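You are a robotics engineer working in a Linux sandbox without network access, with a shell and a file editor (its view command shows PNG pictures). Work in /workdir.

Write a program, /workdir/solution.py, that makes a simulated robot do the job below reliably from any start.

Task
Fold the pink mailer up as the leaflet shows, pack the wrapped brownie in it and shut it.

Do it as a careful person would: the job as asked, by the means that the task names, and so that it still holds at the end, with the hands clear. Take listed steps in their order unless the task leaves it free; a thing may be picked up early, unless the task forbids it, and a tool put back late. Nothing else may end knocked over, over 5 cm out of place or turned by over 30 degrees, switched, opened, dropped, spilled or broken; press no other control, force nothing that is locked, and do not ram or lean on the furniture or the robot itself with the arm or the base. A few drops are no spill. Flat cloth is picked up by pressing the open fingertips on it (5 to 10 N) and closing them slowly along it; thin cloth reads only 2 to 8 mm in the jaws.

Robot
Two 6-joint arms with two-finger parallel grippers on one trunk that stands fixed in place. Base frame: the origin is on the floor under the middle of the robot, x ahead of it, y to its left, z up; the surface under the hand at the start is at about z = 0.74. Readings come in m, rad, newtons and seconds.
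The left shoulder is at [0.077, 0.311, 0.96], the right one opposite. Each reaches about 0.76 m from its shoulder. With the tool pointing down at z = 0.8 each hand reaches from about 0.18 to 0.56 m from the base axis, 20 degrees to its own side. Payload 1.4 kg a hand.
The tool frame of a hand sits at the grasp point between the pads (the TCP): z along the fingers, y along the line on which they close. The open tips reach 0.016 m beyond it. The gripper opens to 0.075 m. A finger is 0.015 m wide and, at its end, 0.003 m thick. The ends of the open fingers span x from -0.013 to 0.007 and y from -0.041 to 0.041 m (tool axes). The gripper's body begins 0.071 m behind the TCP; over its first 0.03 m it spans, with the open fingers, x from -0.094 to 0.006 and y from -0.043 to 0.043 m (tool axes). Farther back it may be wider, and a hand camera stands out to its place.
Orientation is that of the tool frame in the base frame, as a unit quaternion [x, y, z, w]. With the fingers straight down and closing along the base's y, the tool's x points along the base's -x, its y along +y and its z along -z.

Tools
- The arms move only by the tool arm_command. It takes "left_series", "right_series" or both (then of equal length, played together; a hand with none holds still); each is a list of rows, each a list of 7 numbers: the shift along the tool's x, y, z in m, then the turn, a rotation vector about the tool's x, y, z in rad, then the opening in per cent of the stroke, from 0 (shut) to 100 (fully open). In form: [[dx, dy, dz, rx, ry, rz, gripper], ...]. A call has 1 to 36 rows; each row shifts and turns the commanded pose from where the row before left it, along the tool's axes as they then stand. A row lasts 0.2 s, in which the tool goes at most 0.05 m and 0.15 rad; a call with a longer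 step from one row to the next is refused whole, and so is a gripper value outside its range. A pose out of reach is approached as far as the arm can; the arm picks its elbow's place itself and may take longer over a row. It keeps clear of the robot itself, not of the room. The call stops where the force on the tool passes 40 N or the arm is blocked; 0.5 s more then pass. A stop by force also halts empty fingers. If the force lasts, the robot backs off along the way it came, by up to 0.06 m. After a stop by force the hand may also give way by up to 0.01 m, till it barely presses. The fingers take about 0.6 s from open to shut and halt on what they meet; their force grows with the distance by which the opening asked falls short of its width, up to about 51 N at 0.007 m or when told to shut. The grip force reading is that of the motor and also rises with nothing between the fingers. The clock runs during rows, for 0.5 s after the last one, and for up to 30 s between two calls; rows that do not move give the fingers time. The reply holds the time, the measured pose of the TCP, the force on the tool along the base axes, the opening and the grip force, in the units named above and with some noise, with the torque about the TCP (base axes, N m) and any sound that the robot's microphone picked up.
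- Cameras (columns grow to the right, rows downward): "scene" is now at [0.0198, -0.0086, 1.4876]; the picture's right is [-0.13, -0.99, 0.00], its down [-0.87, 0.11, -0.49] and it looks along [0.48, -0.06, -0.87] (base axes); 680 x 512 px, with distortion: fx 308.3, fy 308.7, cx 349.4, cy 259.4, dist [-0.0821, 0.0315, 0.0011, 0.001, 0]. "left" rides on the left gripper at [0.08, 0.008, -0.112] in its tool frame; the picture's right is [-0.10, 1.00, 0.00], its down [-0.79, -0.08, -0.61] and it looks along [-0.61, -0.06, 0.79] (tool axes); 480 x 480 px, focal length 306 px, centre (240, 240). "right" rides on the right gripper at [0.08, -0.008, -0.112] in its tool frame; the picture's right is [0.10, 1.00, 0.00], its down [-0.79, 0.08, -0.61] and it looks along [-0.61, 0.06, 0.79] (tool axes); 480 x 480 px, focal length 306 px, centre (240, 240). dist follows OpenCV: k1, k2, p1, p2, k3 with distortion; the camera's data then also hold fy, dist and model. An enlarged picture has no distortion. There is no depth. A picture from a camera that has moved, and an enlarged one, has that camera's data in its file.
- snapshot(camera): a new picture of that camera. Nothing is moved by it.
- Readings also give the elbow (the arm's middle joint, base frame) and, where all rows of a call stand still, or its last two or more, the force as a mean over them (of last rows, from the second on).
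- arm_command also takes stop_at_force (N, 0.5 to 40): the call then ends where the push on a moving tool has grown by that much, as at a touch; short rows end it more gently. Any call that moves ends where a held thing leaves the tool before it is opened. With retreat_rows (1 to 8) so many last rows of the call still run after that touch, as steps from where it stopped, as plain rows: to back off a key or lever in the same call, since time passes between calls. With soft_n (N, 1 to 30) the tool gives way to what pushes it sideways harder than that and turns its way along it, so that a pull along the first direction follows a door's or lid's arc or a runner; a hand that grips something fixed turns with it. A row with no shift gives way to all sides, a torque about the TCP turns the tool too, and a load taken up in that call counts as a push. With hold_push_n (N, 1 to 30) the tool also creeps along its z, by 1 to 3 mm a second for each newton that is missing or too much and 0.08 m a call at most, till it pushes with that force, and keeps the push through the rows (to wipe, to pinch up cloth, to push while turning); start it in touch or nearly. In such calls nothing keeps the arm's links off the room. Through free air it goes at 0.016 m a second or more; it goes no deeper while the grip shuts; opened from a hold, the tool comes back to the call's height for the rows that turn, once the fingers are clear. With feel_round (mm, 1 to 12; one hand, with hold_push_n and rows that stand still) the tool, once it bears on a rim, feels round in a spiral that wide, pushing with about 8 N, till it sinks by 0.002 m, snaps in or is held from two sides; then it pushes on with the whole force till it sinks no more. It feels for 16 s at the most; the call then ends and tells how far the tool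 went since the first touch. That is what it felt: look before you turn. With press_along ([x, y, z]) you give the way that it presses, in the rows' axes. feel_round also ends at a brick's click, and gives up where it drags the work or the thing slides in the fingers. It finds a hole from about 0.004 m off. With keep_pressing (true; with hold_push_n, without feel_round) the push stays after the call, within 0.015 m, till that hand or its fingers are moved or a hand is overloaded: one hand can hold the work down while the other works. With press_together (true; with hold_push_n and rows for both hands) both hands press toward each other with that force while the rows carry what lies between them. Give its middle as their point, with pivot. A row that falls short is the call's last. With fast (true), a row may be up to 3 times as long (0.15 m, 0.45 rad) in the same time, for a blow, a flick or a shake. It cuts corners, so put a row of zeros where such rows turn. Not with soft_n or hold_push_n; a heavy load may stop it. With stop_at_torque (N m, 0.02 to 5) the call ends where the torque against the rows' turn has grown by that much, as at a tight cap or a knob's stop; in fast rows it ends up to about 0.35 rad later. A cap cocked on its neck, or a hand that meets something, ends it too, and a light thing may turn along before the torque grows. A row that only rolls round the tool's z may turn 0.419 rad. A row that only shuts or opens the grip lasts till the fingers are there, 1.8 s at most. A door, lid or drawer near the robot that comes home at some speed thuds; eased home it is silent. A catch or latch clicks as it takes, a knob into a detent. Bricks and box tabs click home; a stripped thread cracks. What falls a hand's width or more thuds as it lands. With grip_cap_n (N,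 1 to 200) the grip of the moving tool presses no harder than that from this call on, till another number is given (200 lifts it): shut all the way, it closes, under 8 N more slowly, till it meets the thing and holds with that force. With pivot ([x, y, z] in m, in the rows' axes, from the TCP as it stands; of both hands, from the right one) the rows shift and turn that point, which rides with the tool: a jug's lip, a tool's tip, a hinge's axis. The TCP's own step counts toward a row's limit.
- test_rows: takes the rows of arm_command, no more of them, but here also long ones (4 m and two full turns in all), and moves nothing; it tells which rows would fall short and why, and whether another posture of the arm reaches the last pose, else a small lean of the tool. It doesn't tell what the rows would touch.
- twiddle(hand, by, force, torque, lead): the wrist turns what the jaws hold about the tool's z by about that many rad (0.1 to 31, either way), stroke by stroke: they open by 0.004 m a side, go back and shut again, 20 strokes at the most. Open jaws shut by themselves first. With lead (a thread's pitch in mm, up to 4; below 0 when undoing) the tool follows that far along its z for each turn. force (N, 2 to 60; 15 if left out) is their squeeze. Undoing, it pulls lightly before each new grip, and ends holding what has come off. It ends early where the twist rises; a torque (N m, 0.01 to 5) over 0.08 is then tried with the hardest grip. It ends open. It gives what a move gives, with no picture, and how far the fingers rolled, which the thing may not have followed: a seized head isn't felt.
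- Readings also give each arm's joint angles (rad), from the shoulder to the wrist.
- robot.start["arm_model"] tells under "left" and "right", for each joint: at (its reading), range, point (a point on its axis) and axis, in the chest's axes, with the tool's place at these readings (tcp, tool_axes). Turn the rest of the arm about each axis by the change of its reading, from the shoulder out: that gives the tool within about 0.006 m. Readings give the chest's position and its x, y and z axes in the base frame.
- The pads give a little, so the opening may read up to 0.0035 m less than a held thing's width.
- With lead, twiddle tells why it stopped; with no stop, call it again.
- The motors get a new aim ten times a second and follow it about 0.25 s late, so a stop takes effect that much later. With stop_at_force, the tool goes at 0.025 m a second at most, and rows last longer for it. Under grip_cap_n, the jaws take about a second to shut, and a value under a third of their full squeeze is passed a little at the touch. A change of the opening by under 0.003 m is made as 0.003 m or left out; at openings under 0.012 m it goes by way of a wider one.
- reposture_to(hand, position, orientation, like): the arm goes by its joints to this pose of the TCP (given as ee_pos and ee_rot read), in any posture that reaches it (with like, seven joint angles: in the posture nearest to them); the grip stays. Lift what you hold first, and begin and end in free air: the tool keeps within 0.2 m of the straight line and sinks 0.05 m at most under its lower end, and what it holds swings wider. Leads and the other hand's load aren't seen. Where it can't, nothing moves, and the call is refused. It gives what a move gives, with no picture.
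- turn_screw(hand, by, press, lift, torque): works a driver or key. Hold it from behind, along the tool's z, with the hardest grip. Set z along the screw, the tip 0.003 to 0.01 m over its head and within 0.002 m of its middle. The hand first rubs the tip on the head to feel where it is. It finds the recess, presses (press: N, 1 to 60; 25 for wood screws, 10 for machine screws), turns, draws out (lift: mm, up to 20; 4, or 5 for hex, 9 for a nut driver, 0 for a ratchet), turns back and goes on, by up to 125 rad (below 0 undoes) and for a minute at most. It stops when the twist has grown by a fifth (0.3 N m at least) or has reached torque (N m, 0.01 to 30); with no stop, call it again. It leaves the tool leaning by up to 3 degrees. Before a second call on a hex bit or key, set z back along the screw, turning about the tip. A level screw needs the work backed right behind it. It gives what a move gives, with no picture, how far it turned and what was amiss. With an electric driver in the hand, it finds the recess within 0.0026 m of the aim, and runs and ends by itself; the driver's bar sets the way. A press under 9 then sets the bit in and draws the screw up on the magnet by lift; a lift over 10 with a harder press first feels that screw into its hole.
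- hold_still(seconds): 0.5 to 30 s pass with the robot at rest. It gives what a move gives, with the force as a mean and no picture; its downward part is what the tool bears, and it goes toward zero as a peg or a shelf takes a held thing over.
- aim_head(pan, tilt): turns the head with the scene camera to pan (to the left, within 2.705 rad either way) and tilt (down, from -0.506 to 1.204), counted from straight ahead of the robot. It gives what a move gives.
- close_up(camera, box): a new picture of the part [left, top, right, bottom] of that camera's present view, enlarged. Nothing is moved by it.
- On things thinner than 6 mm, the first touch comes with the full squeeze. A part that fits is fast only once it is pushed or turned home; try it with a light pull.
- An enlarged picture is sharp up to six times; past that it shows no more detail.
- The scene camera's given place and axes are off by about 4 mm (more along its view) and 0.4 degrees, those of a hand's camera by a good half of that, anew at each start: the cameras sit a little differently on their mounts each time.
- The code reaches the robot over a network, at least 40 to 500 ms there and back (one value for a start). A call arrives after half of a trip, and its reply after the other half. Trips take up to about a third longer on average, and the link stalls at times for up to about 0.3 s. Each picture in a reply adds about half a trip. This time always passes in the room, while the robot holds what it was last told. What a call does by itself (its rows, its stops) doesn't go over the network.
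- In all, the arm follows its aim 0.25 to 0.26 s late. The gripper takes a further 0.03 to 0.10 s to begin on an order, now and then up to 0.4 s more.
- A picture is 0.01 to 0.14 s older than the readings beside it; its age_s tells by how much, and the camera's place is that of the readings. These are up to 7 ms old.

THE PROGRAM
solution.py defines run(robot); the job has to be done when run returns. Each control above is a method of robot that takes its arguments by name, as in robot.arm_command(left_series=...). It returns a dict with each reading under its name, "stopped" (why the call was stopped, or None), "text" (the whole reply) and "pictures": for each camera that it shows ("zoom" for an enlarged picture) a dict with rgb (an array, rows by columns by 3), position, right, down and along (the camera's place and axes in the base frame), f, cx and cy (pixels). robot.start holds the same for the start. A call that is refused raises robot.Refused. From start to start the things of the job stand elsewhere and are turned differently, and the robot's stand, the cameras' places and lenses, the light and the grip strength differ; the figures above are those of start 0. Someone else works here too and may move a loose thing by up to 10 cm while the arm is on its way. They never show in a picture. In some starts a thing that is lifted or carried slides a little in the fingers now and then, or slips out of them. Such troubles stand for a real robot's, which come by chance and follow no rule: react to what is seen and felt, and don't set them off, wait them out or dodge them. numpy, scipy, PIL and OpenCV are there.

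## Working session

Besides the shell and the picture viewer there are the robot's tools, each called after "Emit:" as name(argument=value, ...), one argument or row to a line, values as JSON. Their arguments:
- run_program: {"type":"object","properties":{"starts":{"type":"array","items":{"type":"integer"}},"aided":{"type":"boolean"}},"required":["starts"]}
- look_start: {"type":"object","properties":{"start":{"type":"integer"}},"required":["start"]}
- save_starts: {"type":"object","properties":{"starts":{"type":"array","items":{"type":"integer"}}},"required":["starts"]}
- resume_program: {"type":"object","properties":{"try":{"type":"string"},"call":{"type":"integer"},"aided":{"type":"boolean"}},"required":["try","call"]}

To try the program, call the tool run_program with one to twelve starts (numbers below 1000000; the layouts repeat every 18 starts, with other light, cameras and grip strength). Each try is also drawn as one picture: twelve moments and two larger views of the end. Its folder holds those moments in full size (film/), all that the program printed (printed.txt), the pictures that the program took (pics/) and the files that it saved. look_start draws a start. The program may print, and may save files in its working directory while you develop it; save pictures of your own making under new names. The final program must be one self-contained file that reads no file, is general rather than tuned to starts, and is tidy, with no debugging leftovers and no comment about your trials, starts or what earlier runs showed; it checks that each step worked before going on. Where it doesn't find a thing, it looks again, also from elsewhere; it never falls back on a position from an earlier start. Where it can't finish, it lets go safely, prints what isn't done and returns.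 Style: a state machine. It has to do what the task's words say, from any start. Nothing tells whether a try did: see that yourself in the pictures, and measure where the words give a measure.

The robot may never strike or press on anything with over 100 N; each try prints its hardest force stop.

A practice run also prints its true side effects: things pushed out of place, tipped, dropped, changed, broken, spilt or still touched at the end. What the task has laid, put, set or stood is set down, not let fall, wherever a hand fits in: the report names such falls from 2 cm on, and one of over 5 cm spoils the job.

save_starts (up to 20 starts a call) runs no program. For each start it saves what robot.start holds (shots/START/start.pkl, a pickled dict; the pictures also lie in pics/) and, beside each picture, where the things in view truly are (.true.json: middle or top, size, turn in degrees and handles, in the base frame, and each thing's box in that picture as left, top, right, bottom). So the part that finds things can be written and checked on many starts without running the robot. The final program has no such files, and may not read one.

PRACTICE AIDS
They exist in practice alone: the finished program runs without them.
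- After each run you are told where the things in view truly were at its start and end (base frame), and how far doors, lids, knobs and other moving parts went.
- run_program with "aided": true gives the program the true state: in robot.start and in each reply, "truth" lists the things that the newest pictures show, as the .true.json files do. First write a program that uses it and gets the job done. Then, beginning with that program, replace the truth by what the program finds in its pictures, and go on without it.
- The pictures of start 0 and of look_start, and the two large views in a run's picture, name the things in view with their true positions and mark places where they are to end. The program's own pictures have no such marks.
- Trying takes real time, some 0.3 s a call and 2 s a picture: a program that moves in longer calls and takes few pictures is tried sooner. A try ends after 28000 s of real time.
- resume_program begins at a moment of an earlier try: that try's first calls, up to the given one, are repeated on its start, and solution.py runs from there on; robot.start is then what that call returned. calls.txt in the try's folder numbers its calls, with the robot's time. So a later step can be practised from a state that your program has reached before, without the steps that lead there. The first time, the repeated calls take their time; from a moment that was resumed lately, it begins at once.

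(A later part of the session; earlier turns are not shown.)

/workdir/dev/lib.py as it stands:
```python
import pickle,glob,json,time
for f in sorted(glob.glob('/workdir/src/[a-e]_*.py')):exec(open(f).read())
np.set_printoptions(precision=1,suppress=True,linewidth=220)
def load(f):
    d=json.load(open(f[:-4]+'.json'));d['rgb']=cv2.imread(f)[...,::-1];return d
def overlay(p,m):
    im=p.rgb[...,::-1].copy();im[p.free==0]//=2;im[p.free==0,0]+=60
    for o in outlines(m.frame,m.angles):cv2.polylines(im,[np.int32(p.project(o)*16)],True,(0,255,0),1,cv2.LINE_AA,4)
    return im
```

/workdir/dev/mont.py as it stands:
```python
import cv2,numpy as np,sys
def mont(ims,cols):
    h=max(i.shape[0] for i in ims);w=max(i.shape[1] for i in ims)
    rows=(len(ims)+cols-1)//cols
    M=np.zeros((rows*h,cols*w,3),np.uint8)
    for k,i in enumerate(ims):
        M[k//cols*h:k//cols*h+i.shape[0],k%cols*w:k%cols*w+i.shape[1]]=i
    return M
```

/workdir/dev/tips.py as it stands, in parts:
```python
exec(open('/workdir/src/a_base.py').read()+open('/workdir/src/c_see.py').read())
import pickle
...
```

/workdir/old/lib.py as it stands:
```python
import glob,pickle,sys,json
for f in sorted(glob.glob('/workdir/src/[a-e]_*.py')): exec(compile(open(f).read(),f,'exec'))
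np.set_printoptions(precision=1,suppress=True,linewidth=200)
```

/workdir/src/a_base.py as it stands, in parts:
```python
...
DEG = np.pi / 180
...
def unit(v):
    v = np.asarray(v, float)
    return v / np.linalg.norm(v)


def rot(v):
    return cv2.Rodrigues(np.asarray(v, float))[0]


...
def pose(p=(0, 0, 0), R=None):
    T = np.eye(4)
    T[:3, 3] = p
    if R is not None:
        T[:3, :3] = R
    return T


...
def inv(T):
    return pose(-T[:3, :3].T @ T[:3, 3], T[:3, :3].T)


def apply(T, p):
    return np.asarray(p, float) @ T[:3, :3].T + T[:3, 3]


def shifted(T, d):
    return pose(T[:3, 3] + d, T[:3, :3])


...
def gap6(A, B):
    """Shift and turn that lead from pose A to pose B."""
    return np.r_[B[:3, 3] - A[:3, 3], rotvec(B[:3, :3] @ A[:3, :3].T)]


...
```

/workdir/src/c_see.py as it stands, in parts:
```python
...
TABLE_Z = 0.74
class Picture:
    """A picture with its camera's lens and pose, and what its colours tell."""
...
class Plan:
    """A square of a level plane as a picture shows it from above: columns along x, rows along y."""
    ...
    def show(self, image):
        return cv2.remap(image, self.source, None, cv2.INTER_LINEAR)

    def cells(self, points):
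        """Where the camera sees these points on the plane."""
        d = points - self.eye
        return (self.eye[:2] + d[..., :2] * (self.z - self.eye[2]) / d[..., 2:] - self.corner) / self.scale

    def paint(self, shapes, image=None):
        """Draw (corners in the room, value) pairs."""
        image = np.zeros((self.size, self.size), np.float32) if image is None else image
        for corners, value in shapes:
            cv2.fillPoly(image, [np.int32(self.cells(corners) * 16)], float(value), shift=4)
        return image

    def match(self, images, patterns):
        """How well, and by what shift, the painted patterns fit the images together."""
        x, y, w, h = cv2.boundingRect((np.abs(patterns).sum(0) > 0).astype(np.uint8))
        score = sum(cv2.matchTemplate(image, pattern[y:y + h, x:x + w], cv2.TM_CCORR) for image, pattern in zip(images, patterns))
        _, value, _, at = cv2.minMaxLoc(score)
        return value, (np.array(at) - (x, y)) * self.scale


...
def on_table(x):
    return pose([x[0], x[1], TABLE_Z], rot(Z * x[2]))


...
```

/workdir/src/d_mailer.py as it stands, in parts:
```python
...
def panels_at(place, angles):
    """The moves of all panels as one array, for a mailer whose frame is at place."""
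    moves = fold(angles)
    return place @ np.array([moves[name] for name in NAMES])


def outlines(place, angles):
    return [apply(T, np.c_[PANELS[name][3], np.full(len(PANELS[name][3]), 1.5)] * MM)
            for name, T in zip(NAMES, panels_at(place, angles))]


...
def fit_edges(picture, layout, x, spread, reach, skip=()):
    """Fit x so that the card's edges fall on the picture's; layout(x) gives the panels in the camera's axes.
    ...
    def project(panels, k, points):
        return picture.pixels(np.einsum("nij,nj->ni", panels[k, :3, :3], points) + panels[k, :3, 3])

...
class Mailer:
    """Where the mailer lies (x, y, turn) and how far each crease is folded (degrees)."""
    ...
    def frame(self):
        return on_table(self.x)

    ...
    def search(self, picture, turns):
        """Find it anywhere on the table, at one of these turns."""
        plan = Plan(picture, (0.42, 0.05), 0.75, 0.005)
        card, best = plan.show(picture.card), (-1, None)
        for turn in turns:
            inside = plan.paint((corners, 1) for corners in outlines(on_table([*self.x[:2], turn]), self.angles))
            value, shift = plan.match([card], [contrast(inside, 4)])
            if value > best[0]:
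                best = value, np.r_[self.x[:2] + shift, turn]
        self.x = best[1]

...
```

View /workdir/view/a.png

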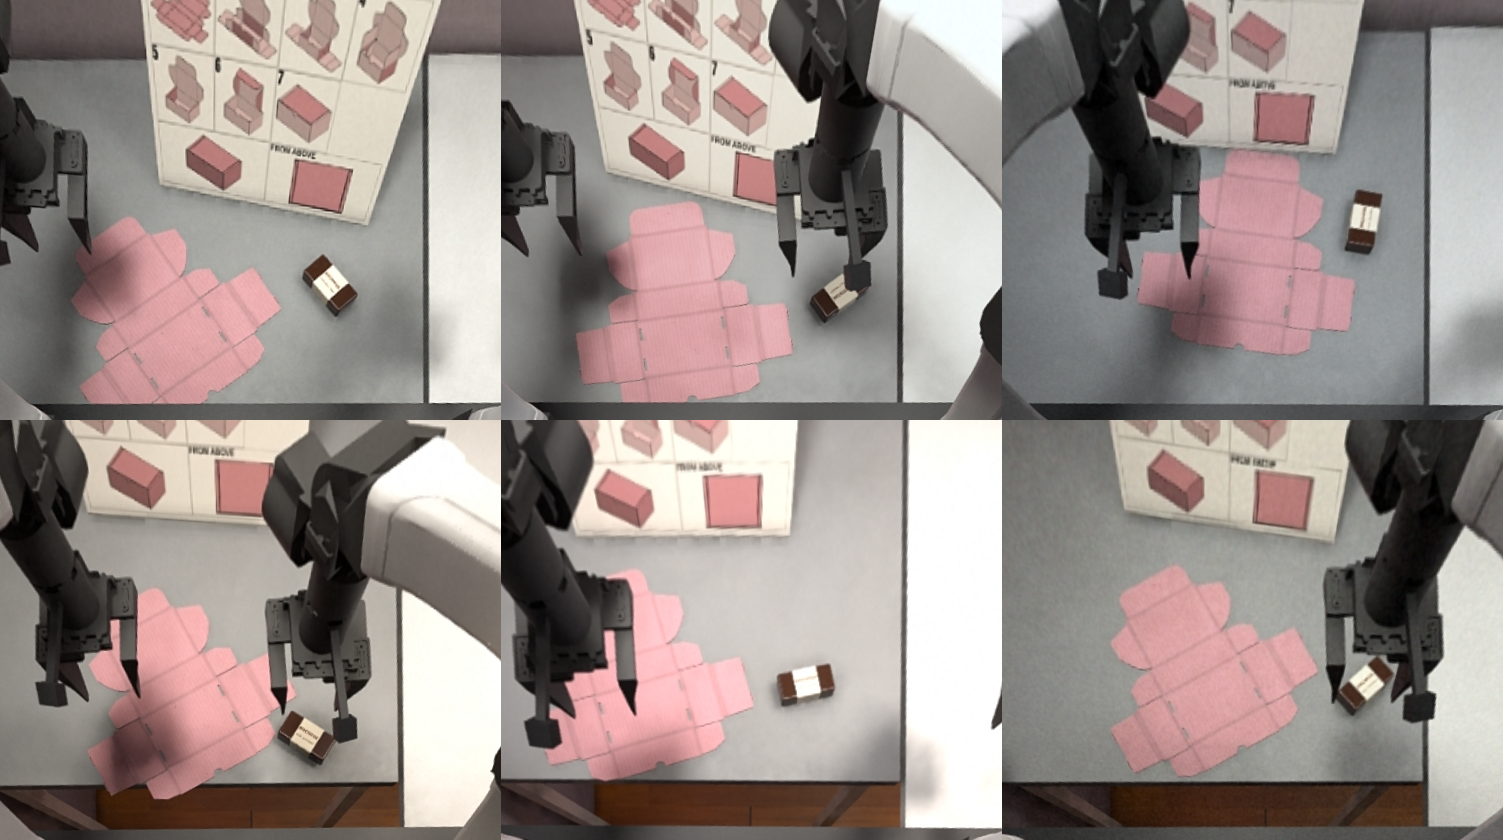

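```bash
cd /workdir && python3 - <<'E'
s=open('src/d_mailer.py').read()
s+='''
    def locate_camera(self, picture, shift, turn, reach):
        """The pose from which a picture of the flat blank was truly taken, or None."""
        def camera(x):
            return pose(picture.pose[:3, 3] + x[:3], rot(x[3:]) @ picture.pose[:3, :3])

        panels = panels_at(self.frame, self.angles)
        x, met, in_view = fit_edges(picture, lambda x: inv(camera(x)) @ panels, np.zeros(6), [shift] * 3 + [turn] * 3, reach)
        self.dbg = met, in_view
        return camera(x) if met > max(50, 0.6 * in_view) else None


# --------------------------------------------------- the brownie, the table

BROWNIE = np.array([0.105, 0.052, 0.028])
LABEL = 0.042


def block(place, length, width, height):
    """Corners of a block that stands at place."""
    return apply(place, list(itertools.product((-length / 2, length / 2), (-width / 2, width / 2), (0, height))))


def match_brownie(picture, middle, half, scale, turns):
    """The best place (x, y, turn) for a brown block with a pale band in this part of the table, and its score."""
    length, width, height = BROWNIE
    plan = Plan(picture, middle, half, scale, TABLE_Z + height)
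    images, best = [plan.show(picture.brown), plan.show(np.clip(picture.level, -1, 0.2))], (-1, None)
    for turn in turns:
        place = on_table([*middle[:2], turn])
        body = plan.paint([(block(place, *BROWNIE), 1)])
        top, label = (plan.paint([(block(shifted(place, Z * height), n, width, 0), 1)]) for n in (length, LABEL))
        ends = top - label * top
        around = cv2.dilate(body, np.ones((2 * int(0.006 / scale) + 1,) * 2)) - body
        pattern = ends / ends.sum() - 0.5 * label / label.sum() - 0.5 * around / around.sum()
        value, shift = plan.match(images, [0.5 * pattern, -0.5 * pattern])
        if value > best[0]:
            best = value, np.r_[middle[:2] + shift, turn]
    return best[::-1]


class Table:
    """How far each spot of the table is from its edges and from other things on it."""

    def __init__(self, picture, own):
        """own: the corners of the job's things, which do not count."""
        self.plan = plan = Plan(picture, (0.45, 0), 0.6, 0.003)
        level = cv2.GaussianBlur(plan.show(picture.level), (0, 0), 1)
        step = cv2.morphologyEx(level, cv2.MORPH_GRADIENT, np.ones((3, 3)))
        edges = step - cv2.medianBlur(step, 5) * 0 > 0.07
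        own = cv2.dilate(plan.paint((corners, 1) for corners in own), np.ones((7, 7))) > 0
        self.edges = edges
        _, labels = cv2.connectedComponents(np.uint8(~edges | own), connectivity=4)
        clear = labels == np.bincount(labels[own]).argmax()
        self.room = cv2.distanceTransform(np.uint8(clear), cv2.DIST_L2, 5) * plan.scale

    def clearance(self, points):
        cols, rows = np.clip((points[:, :2] - self.plan.corner) / self.plan.scale + 0.5, 0, self.plan.size - 1).astype(int).T
        return self.room[rows, cols].min()
'''
open('src/d_mailer.py','w').write(s)
s=open('src/c_see.py').read()
s=s.replace('''        """Draw (corners in the room, value) pairs."""
        image = np.zeros((self.size, self.size), np.float32) if image is None else image
        for corners, value in shapes:
            cv2.fillPoly(image, [np.int32(self.cells(corners) * 16)], float(value), shift=4)
        return image''','''        """Mask of what these convex shapes, given by their corners in the room, cover."""
        image = np.zeros((self.size, self.size), np.float32)
        for corners in shapes:
            cv2.fillConvexPoly(image, cv2.convexHull(np.int32(self.cells(corners) * 16)), 1, shift=4)
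        return image''').replace("def paint(self, shapes, image=None):","def paint(self, shapes):")
open('src/c_see.py','w').write(s)
s=open('src/d_mailer.py').read()
s=s.replace("plan.paint((corners, 1) for corners in outlines(on_table([*self.x[:2], turn]), self.angles))","plan.paint(outlines(on_table([*self.x[:2], turn]), self.angles))")
s=s.replace("plan.paint([(block(place, *BROWNIE), 1)])","plan.paint([block(place, *BROWNIE)])").replace("plan.paint([(block(shifted(place, Z * height), n, width, 0), 1)])","plan.paint([block(shifted(place, Z * height), n, width, 0)])").replace("plan.paint((corners, 1) for corners in own)","plan.paint(own)")
open('src/d_mailer.py','w').write(s)
E
cat > dev/t.py <<'E'
exec(open('/workdir/dev/lib.py').read())
import sys;sys.path.insert(0,'/workdir/dev')
from mont import mont
ims=[]
for k in range(18):
    st=pickle.load(open('/workdir/shots/%d/start.pkl'%k,'rb'));t0=time.time();p=Picture(st['pictures']['scene'])
    T=json.load(open(glob.glob('/workdir/shots/%d/pics/*scene*.true.json'%k)[0]));T=T if isinstance(T,list) else T['things'];d={t['name']:t for t in T}
    m=Mailer([.4,0,0]);m.search(p,np.arange(-180,180,4)*DEG);b=d['wrapped brownie']
    x,v=match_brownie(p,np.array([.45,0]),.5,.004,np.arange(0,180,10)*DEG)
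    print(k,(x[:2]-b['centre'][:2])*1000,round((x[2]/DEG-b['yaw']+90)%180-90),'%.2f %.1fs'%(v,time.time()-t0),end=' | ')
    t=Table(p,outlines(m.frame,m.angles)+[block(on_table(x),*BROWNIE)])
    im=t.plan.show(p.rgb)[...,::-1].copy();im[t.room==0]//=2;im[t.edges,1]=255
    ims.append(cv2.resize(np.ascontiguousarray(im[::-1,::-1].transpose(1,0,2)[50:310,30:370]),(320,245)))
cv2.imwrite('/workdir/view/a.png',mont(ims,5))
E
python3 dev/t.py
```

```text
0 [-4.  4.] -2 0.60 1.1s | 1 [5. 6.] -4 0.60 0.8s | 2 [-5.  0.] 0 0.53 0.8s | 3 [0. 2.] -1 0.75 1.0s | 4 [-4. -6.] 4 0.63 0.9s | 5 [0. 0.] -1 0.65 0.9s | 6 [8. 4.] 3 0.49 0.9s | 7 [7. 2.] 0 0.66 0.9s | 8 [ 0. -1.] 4 0.58 0.9s | 9 [-8.  2.] -7 0.57 0.8s | 10 [-7. -6.] -7 0.68 0.8s | 11 [4. 0.] 2 0.67 0.8s | 12 [-3.  2.] 0 0.54 0.8s | 13 [4. 3.] 4 0.42 0.8s | 14 [4. 2.] 2 0.48 0.8s | 15 [-3. -1.] -3 0.73 0.7s | 16 [-4. -1.] -2 0.27 0.8s | 17 [2. 4.] -2 0.67 0.8s | 
```

View /workdir/view/a.png

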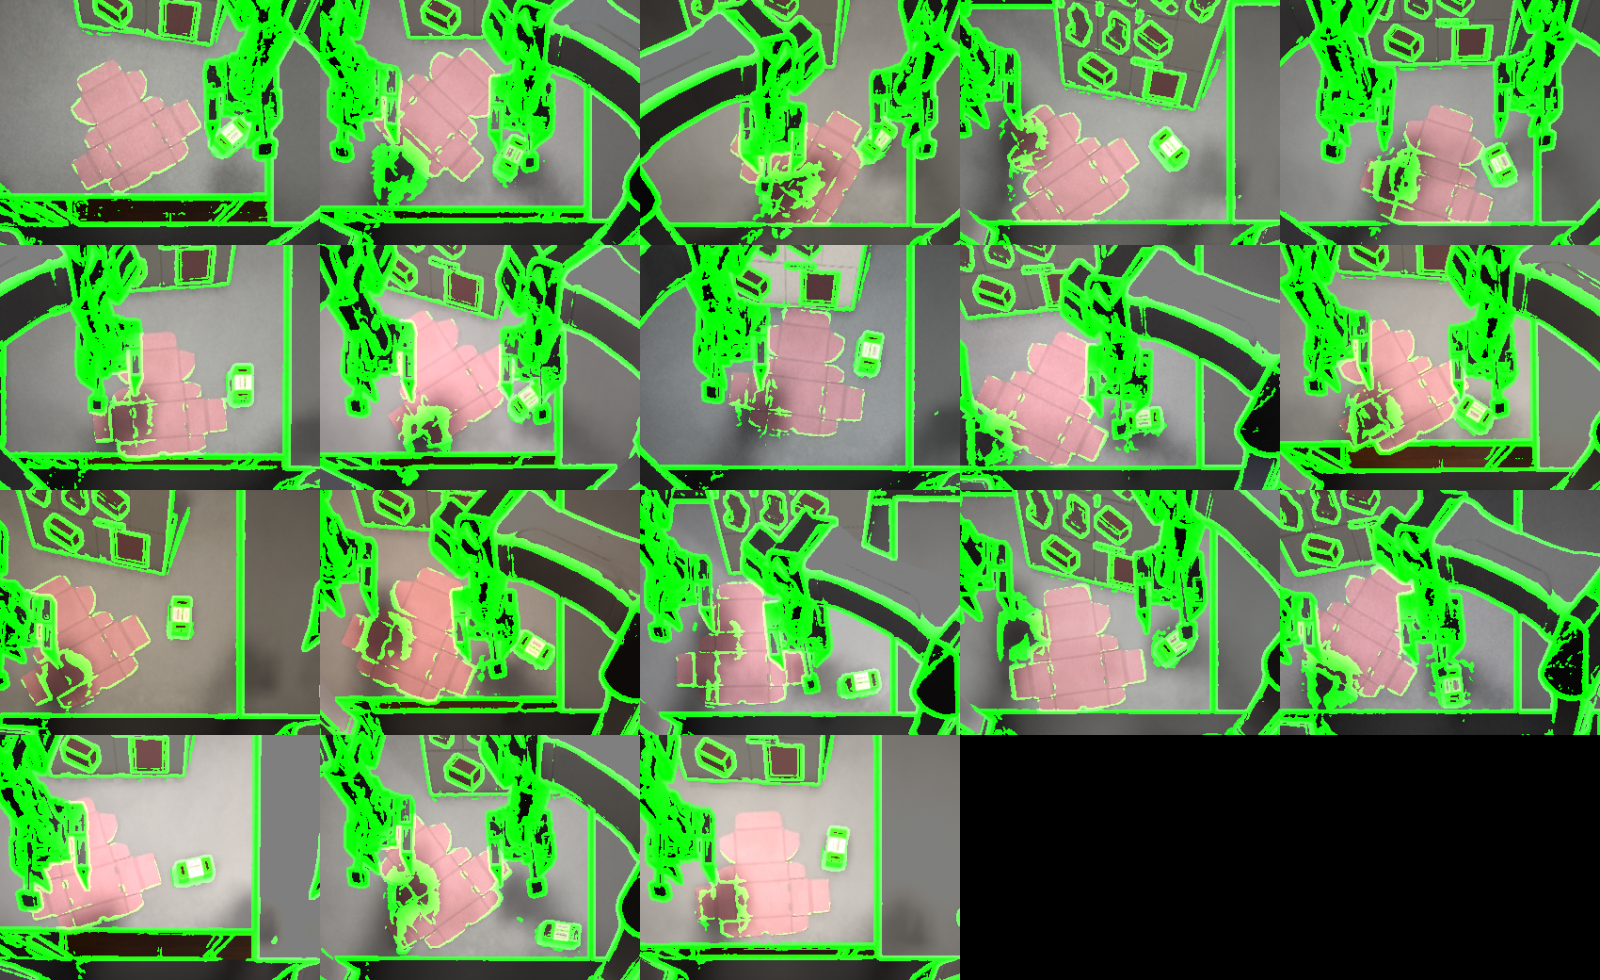

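```bash
cd /workdir && python3 - <<'E'
s=open('src/d_mailer.py').read()
s=s.replace('''        level = cv2.GaussianBlur(plan.show(picture.level), (0, 0), 1)
        step = cv2.morphologyEx(level, cv2.MORPH_GRADIENT, np.ones((3, 3)))
        edges = step - cv2.medianBlur(step, 5) * 0 > 0.07
''','''        level = plan.show(picture.level)
        detail = cv2.GaussianBlur(level, (0, 0), 0.8) - cv2.GaussianBlur(level, (0, 0), 2)      # soft shadows have none
        edges = cv2.morphologyEx(np.uint8(np.abs(detail) > 0.018), cv2.MORPH_CLOSE, np.ones((3, 3))) > 0
''')
open('src/d_mailer.py','w').write(s)
s=open('dev/t.py').read()
s=s.replace("    t=Table(","""    c=np.int32(p.project(np.r_[x[:2],.75]));q=Picture(st['pictures']['scene']);w=(slice(c[1]-30,c[1]+30),slice(c[0]-30,c[0]+30));q.brown[w]=0;q.level[w]=0
    e=tuple(np.int32(p.project(apply(on_table(x),[[.038,0,.028],[-.038,0,.028]])).round()).T[::-1]);print('2nd %.2f'%match_brownie(q,np.array([.45,0]),.5,.004,np.arange(0,180,10)*DEG)[1],p.red[e]*100,p.blue[e]*100,p.level[e],p.rgb[e][0])
    t=Table(""")
open('dev/t.py','w').write(s)
E
python3 dev/t.py
cat > dev/t2.py <<'E'
exec(open('/workdir/dev/lib.py').read())
import sys
old={};exec(''.join(open('/workdir/old/%s.py'%n).read() for n in('a_base','b_arm','c_see','d_mailer')),old)
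m=Mailer([.3425,.0012,-85.3*DEG]);rng=np.random.default_rng(0)
for f in sorted(glob.glob('/workdir/runs/007_start5/pics/0[0-5]*t.png'))[2:]:
    d=load(f);p=Picture(d);C=inv(m.frame)@p.pose;place=lambda x:pose(C[:3,3]+x[:3],rot(x[3:])@C[:3,:3])
    x,n,nv=old['fit_rim'](old['Picture'](d),place,np.zeros(6),[.01]*3+[.1]*3,old['hand_mask']());T0=m.frame@place(x)
    t0=time.time();T=m.locate_camera(p,.01,.1,(30,30,20,14,8,5,3,3,3));print(f[-13:-4],n,nv,m.dbg,gap6(p.pose,T0)*[1e3,1e3,1e3,57,57,57],None if T is None else gap6(T0,T)*[1e3,1e3,1e3,57,57,57],'%.1fs'%(time.time()-t0),end=' ')
    for k in range(6):
        p.pose=pose(T0[:3,3]+rng.normal(0,.006,3),rot(unit(rng.normal(0,1,3))*7*DEG)@T0[:3,:3]);T=m.locate_camera(p,.01,.1,(40,40,30,20,14,8,5,3,3))
        print('-' if T is None else 'o' if np.abs(gap6(T0,T)[:3]).max()<.003 else 'X',end='')
    print()
E
python3 dev/t2.py
```

```text
0 [-4.  4.] -2 0.60 0.9s | 2nd 0.31 [35.7 36.7] [-25.  -25.1] [-0.9 -0.9] [71 47 34]
1 [5. 6.] -4 0.60 0.9s | 2nd 0.39 [35.5 38.5] [-17.1 -21.7] [-1.3 -1.1] [44 25 20]
2 [-5.  0.] 0 0.53 0.8s | 2nd 0.27 [38.4 42.7] [-19.2 -23.8] [-1.2 -1.2] [56 33 23]
3 [0. 2.] -1 0.75 0.9s | 2nd 0.17 [41.2 39.6] [-28.3 -25.7] [-1.2 -1.2] [74 44 29]
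4 [-4. -6.] 4 0.63 0.9s | 2nd 0.24 [39.2 28.9] [-22.5 -13.3] [-1.1 -1. ] [65 40 28]
5 [0. 0.] -1 0.65 0.9s | 2nd 0.37 [43.  36.9] [-28.9 -23.4] [-1.1 -1. ] [71 41 26]
6 [8. 4.] 3 0.49 0.9s | 2nd 0.38 [32.8 20.2] [-14.6  -6.1] [-1.1 -0.9] [64 41 34]
7 [7. 2.] 0 0.66 0.8s | 2nd 0.27 [42.1 38.7] [-24.3 -20.4] [-1. -1.] [65 40 30]
8 [ 0. -1.] 4 0.58 0.9s | 2nd 0.27 [38.1 33.3] [-15.6 -13.7] [-1.5 -1.2] [37 20 15]
9 [-8.  2.] -7 0.57 0.9s | 2nd 0.32 [37.4 26.4] [-19.7 -10.9] [-1.2 -1.1] [70 42 30]
10 [-7. -6.] -7 0.68 0.8s | 2nd 0.21 [43.1 42.1] [-28.  -20.5] [-1.1 -1. ] [68 37 21]
11 [4. 0.] 2 0.67 0.7s | 2nd 0.36 [39.7 33.9] [-20.3 -14.4] [-1. -1.] [70 38 25]
12 [-3.  2.] 0 0.54 0.8s | 2nd 0.25 [25.2 19.7] [-10.9  -8.5] [-0.8 -0.5] [79 57 50]
13 [4. 3.] 4 0.42 0.8s | 2nd 0.20 [37.2 -0.1] [-17.6   2.4] [-1.4 -1.2] [48 29 22]
14 [4. 2.] 2 0.48 0.8s | 2nd 0.31 [34.5 24.3] [-18.1 -10.1] [-1.5 -1. ] [37 23 15]
15 [-3. -1.] -3 0.73 0.8s | 2nd 0.28 [40.  39.8] [-22.6 -24.5] [-1. -1.] [94 57 43]
16 [-4. -1.] -2 0.27 0.8s | 2nd 0.23 [18.3  6.5] [-4.9 -0.9] [-0.8 -0.3] [80 63 58]
17 [2. 4.] -2 0.67 0.8s | 2nd 0.36 [41.7 37.4] [-26.7 -21.5] [-1.  -0.9] [95 56 38]
004_right 301 302 (382, 488) [ 1.7  3.5 -1.6 -0.6  0.  -3.5] [ 0.8  0.9  0.1 -0.1  0.1 -0. ] 0.3s oooooo
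007_right 214 220 (232, 370) [-7.1 -1.1 -0.7 -1.1 -1.  -3.5] [ 0.8  0.7  0.6 -0.1  0.2  0.1] 0.3s oooooo
010_right 156 160 (184, 384) [-2.6  5.5 -1.7 -2.5 -0.7 -2.7] None 0.3s ------
012_right 189 192 (221, 397) [ 0.5  3.1  4.8 -1.4  2.  -2.5] None 0.2s ------
015_right 312 327 (291, 367) [ 5.5  0.1  1.7  0.7  1.  -2.8] [ 1.6  1.3  0.3 -0.2  0.1 -0. ] 0.2s oooooo
018_right 189 194 (225, 305) [-8.5 -6.2  0.1 -1.3  0.4 -3.6] [ 0.9  4.1  3.7 -0.9  0.3 -0. ] 0.2s XXXXXX
021_right 292 299 (217, 352) [-4.1 -0.5  6.4 -2.2  1.5 -1.8] [ 0.4  0.9  1.2 -0.1  0.1 -0. ] 0.3s -o-ooo
024_right 223 231 (214, 296) [-2.1  1.6 -1.2  0.3  0.2 -3.3] [ 1.   0.6 -0.4 -0.1  0.   0. ] 0.2s oooooo
027_right 141 148 (150, 442) [ 1.2  4.  -3.8 -1.3 -0.7 -3.1] None 0.3s ------
030_right 159 160 (246, 322) [ 5.5  1.3 -2.  -1.2  0.9 -2.9] [ 0.3  0.1 -0.2  0.1  0.1 -0. ] 0.2s oooooo
/034_left 273 273 (315, 495) [-2.6 -9.7 -6.2 -2.7 -1.9  1.2] [ 0.5 -0.3 -0.9 -0.  -0.   0. ] 0.2s oooooo
/037_left 169 177 (223, 480) [ -7.6  -7.3 -12.5  -2.8  -2.1   1.8] None 0.3s ------
/040_left 140 144 (170, 389) [ -7.4  -9.  -11.2  -1.8  -2.    1.2] None 0.3s ------
/042_left 211 211 (239, 462) [-2.1 -7.7 -5.6 -1.  -2.2  1. ] None 0.3s ------
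/045_left 245 270 (262, 316) [-2.5 -9.3  3.5 -3.4 -1.3  0.1] [ 2.6 -0.4  1.8  0.2  0.3 -0.1] 0.2s oooooo
/048_left 168 172 (164, 277) [-6.  -9.8 -6.9 -2.3 -1.1  1.3] None 0.3s ----oo
/051_left 237 251 (176, 290) [-1.4 -9.1 -5.6 -0.9 -2.2  0.6] [ 0.1 -2.2  1.7  0.3  0.1  0.1] 0.3s ------
/054_left 239 249 (231, 305) [ -2.  -11.5  -5.7  -3.3  -1.5   0.7] [ 0.8 -2.7  0.5  0.3  0.1  0.2] 0.3s XoXXXX
/056_left 161 168 (230, 446) [ -4.7  -9.4 -10.2  -2.6  -2.1   1.6] None 0.3s ------
/059_left 208 208 (248, 331) [-2.5 -6.2 -6.4 -1.3 -2.8  1.2] [ 0.2 -0.9 -0.1  0.1 -0.  -0. ] 0.3s o-oooo
```

View /workdir/view/a.png

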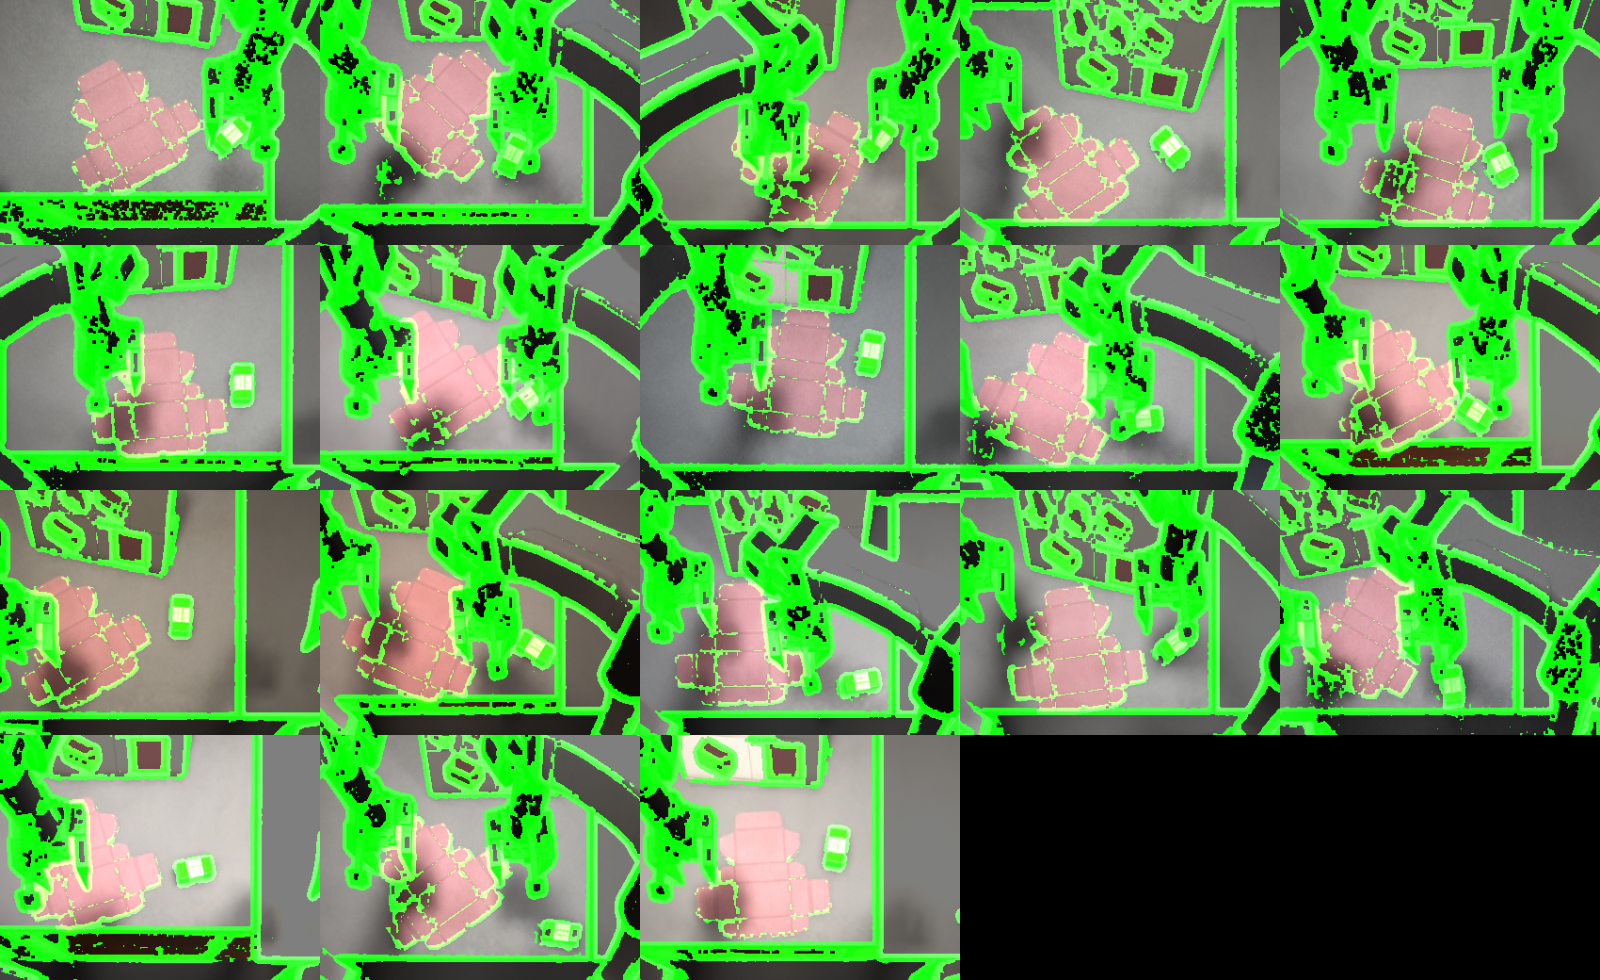

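```bash
cd /workdir && cat > dev/t2.py <<'E'
exec(open('/workdir/dev/lib.py').read())
import sys;sys.path.insert(0,'/workdir/dev')
from mont import mont
old={};exec(''.join(open('/workdir/old/%s.py'%n).read() for n in('a_base','b_arm','c_see','d_mailer')),old)
m=Mailer([.3425,.0012,-85.3*DEG]);ims=[];b=[]
for f in ('018_right','027_right','054_left'):
    d=load('/workdir/runs/007_start5/pics/%s.png'%f);p=Picture(d);C=inv(m.frame)@p.pose;place=lambda x:pose(C[:3,3]+x[:3],rot(x[3:])@C[:3,:3])
    x,n,nv=old['fit_rim'](old['Picture'](d),place,np.zeros(6),[.01]*3+[.1]*3,old['hand_mask']());p.pose=m.frame@place(x)
    ims.append(overlay(p,m));b.append(cv2.cvtColor(np.uint8(p.card*255),cv2.COLOR_GRAY2BGR))
cv2.imwrite('/workdir/view/a.png',mont(ims+b,3))
E
python3 dev/t2.py; cat dev/cal0.py dev/cal1.py | cut -c1-220 | head -50
```

```text
import sys;sys.path.insert(0,'/workdir/dev')
from lib0 import *
from vis0 import *
np.set_printoptions(precision=1)
am,log=pickle.load(open('/workdir/runs/004_start5/log.pkl','rb'))
M=rot([0,0,np.radians(-84.8)]);m=np.array([.3408,.0042,.74]);out=[];acc=[]
for h in('right','left'):
  for L in log[:47]:
    p=L.get('pics',{}).get(h)
    if p is None:continue
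    c,R=camT(p);c0,R0=M.T@(c-m),M.T@R
    c1,R1,n,nv,med=fit(p,c0,R0)
    r=L['r'];tp=np.array(r[h+'_ee_pos']);tR=Ro.from_quat(r[h+'_ee_rot']).as_matrix()
    dR=M@R1@R.T;tp1=M@c1+m+dR@(tp-c)
    q=np.array(r[h+'_joint angles'])[IDX]
    K=Kin(am[h],(0.0001,.0001,.9601));q0,_=K.ik(tp,tR,q);q1,_=K.ik(tp1,dR@tR,q);qc,_=K.ik(*L['cmd'][h],q)
    if n>.75*nv: out.append((h,q0,q1,qc,tp,tR,tp1,dR@tR));acc.append((p,c1,R1))
    print(h[0],n,nv,'%.2f'%med,'dp',(tp1-tp)*1000,'dr',np.degrees(Ro.from_matrix(dR).as_rotvec()),'dq',np.round((q1-q0)*1000).astype(int),np.sign(qc-q0).astype(int))
pickle.dump((out,acc),open('/workdir/dev/cal0.pkl','wb'))
import sys;sys.path.insert(0,'/workdir/dev')
from lib0 import *
from vis0 import *
np.set_printoptions(precision=1)
am,log=pickle.load(open('/workdir/runs/004_start5/log.pkl','rb'))
out,acc=pickle.load(open('/workdir/dev/cal0.pkl','rb'))
KP=np.array([80,80,80,10,10,10.])
for h in('right','left'):
    K=Kin(am[h],(0.0001,.0001,.9601))
    for name,use in dict(off='o',off_tool='ot',off_tool_base='otb',bl='otbl',grav='otblg',geo='otblgp',lg='otlg').items():
        A=[];B=[]
        for hh,q0,q1,qc,tp,tR,tp1,tR1 in out:
            if hh!=h:continue
            p,R,J,Pt=K.fk(q0,True);cols=[]
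            sk=lambda v:np.array([[0,-v[2],v[1]],[v[2],0,-v[0]],[-v[1],v[0],0]])
            if 'o' in use:cols.append(J*.05)
            if 't' in use:cols.append(np.block([[R*.005,0*R],[0*R,R*.01]]))
            if 'b' in use:cols.append(np.block([[np.eye(3)*.005,-sk(p-[.34,0,.74])*.01],[0*R,np.eye(3)*.01]]))
            if 'l' in use:cols.append(J*np.clip((qc-q0)/np.array([.005,.02,.015,.02,.02,.02]),-1,1)*.01)
            if 'g' in use:
                com=p+R@[-.04,0,-.12];tau=np.array([J[3:,j]@(np.cross(com-Pt[j],[0,0,-8.])+(j<3)*np.cross((Pt[3]+Pt[2])/2-Pt[j],[0,0,-15.])+(j<2)*np.cross((Pt[2]-Pt[1])/2,[0,0,-15])) for j in range(6)])
                cols.append(J*tau/KP*.3)
            if 'p' in use:cols.append(np.vstack([np.c_[Pt[2]-Pt[1],Pt[3]-Pt[2]]*.02,np.zeros((3,2))]))
            Wt=np.array([1/.0005]*3+[1/.003]*3)
            A.append(np.hstack(cols)*Wt[:,None]);B.append(np.r_[tp1-tp,Ro.from_matrix(tR1@tR.T).as_rotvec()]*Wt)
        A=np.vstack(A);B=np.hstack(B);x=np.linalg.solve(A.T@A+np.eye(A.shape[1]),A.T@B);r=(B-A@x).reshape(-1,6)/Wt
        print(h,name,'res mm',r[:,:3].std(0)*1000,'mrad',r[:,3:].std(0)*1000)
        if name in('lg',):print(np.round(x[:6]*50,0),np.round(x[6:12]*[5,5,5,10,10,10],1),np.round(x[12:18]*10,1),np.round(x[18:]*.3,2))
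# torque model
for h in('right',):
    K=Kin(am[h],(0.0001,.0001,.9601))
```

View /workdir/view/a.png

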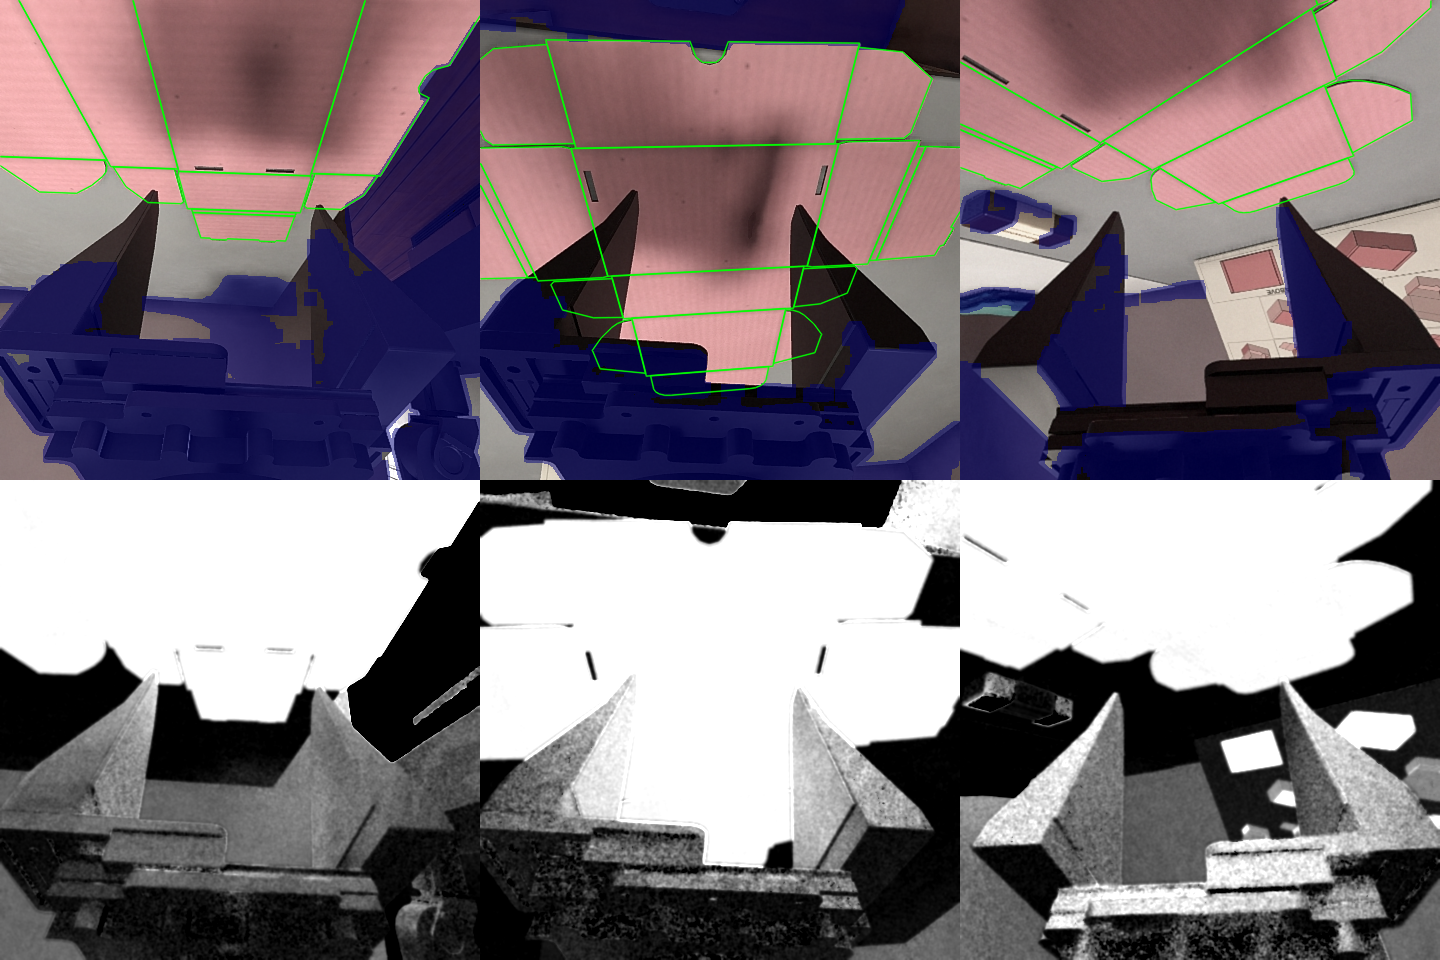

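```bash
cd /workdir && sed -n '/^def tints/,/^def hand_mask/p' old/d_mailer.py; sed -n '/def _rim/,/^RIM/p' old/d_mailer.py | head -40; python3 - <<'E'
import pickle
am,log=pickle.load(open('/workdir/runs/004_start5/log.pkl','rb'))
print(len(log),log[5].keys(),log[5]['r'].keys(),[ (list(L.get('pics',{}).keys())) for L in log[:47]])
print([ (k,type(v)) for k,v in next(L['pics'] for L in log if L.get('pics')).get('right',{}).items()])
E
```

```text
def tints(rgb):
    """Red and blue over green, as parts of the brightness, and the red level."""
    im = cv2.GaussianBlur(rgb.astype(np.float32), (0, 0), 0.7)
    total = im.sum(2) + 20
    return (im[..., 0] - im[..., 1]) / total, (im[..., 2] - im[..., 1]) / total, np.ascontiguousarray(im[..., 0])


def pinkness(rgb):
    """From 0 to 1, how much each pixel has the card's colour."""
    red, blue, level = tints(rgb)
    likely = (red > 0.07) & (red < 0.2) & (np.abs(blue) < 0.05) & (level > 0.75 * np.percentile(level, 80))
    r0, b0 = (np.median(red[likely]), np.median(blue[likely])) if likely.sum() > 300 else (0.125, 0.012)
    return np.exp(-((red - r0) / (0.5 * r0)) ** 4 - ((blue - b0) / 0.05) ** 4) * np.clip((level - 50) / 30, 0, 1)


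def hand_mask():
def _rim():
    """Points along the cut edges of the flat blank's upper face, and their outward normals."""
    mask = draw_blank(0.0005, 1200, 0)
    points, normals = [], []
    for outline, hole in [(p[3], False) for p in PANELS.values()] + [(s, True) for s in SLOTS]:
        corners = np.array(outline, float)
        for a, b in zip(corners, np.roll(corners, -1, 0)):
            length = np.linalg.norm(b - a)
            n = np.array([b[1] - a[1], a[0] - b[0]]) / length
            count = int(length / 3)
            for t in (np.arange(count) + 0.5) / max(count, 1):
                p = a + t * (b - a)
                u, v = p + 3.5 * n
                if abs(p[0]) < 210 and (hole or not mask[round(600 - 2 * v), round(600 + 2 * u)]):
                    points.append([*(p * MM), CARD])
                    normals.append([*n, 0])
    return np.array(points), np.array(normals)


RIM, RIM_NORMAL = _rim()
56 dict_keys(['cmd', 'r', 'pics']) dict_keys(['stopped', 'text', 't', 'left_ee_pos', 'left_ee_rot', 'left_force', 'left_wrist_torque', 'left_finger_gap', 'left_finger_force', 'left_joint angles', 'left_elbow', 'right_ee_pos', 'right_ee_rot', 'right_force', 'right_wrist_torque', 'right_finger_gap', 'right_finger_force', 'right_joint angles', 'right_elbow', "right joints allow a turn about the tool's z of", 'chest position', 'chest axes', 'head pan, tilt', 'pictures']) [['scene'], ['right'], ['right'], ['right'], ['right'], ['right'], ['right'], ['right'], ['right'], ['right'], ['right'], ['right'], ['right'], ['right'], ['right'], ['right'], ['right'], ['right'], ['right'], ['right'], ['right'], ['right'], ['right'], [], ['left'], ['left'], ['left'], ['left'], ['left'], ['left'], ['left'], ['left'], ['left'], ['left'], ['left'], ['left'], ['left'], ['left'],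 ['left'], ['left'], ['left'], ['left'], ['left'], ['left'], ['left'], ['left'], []]
[]
```

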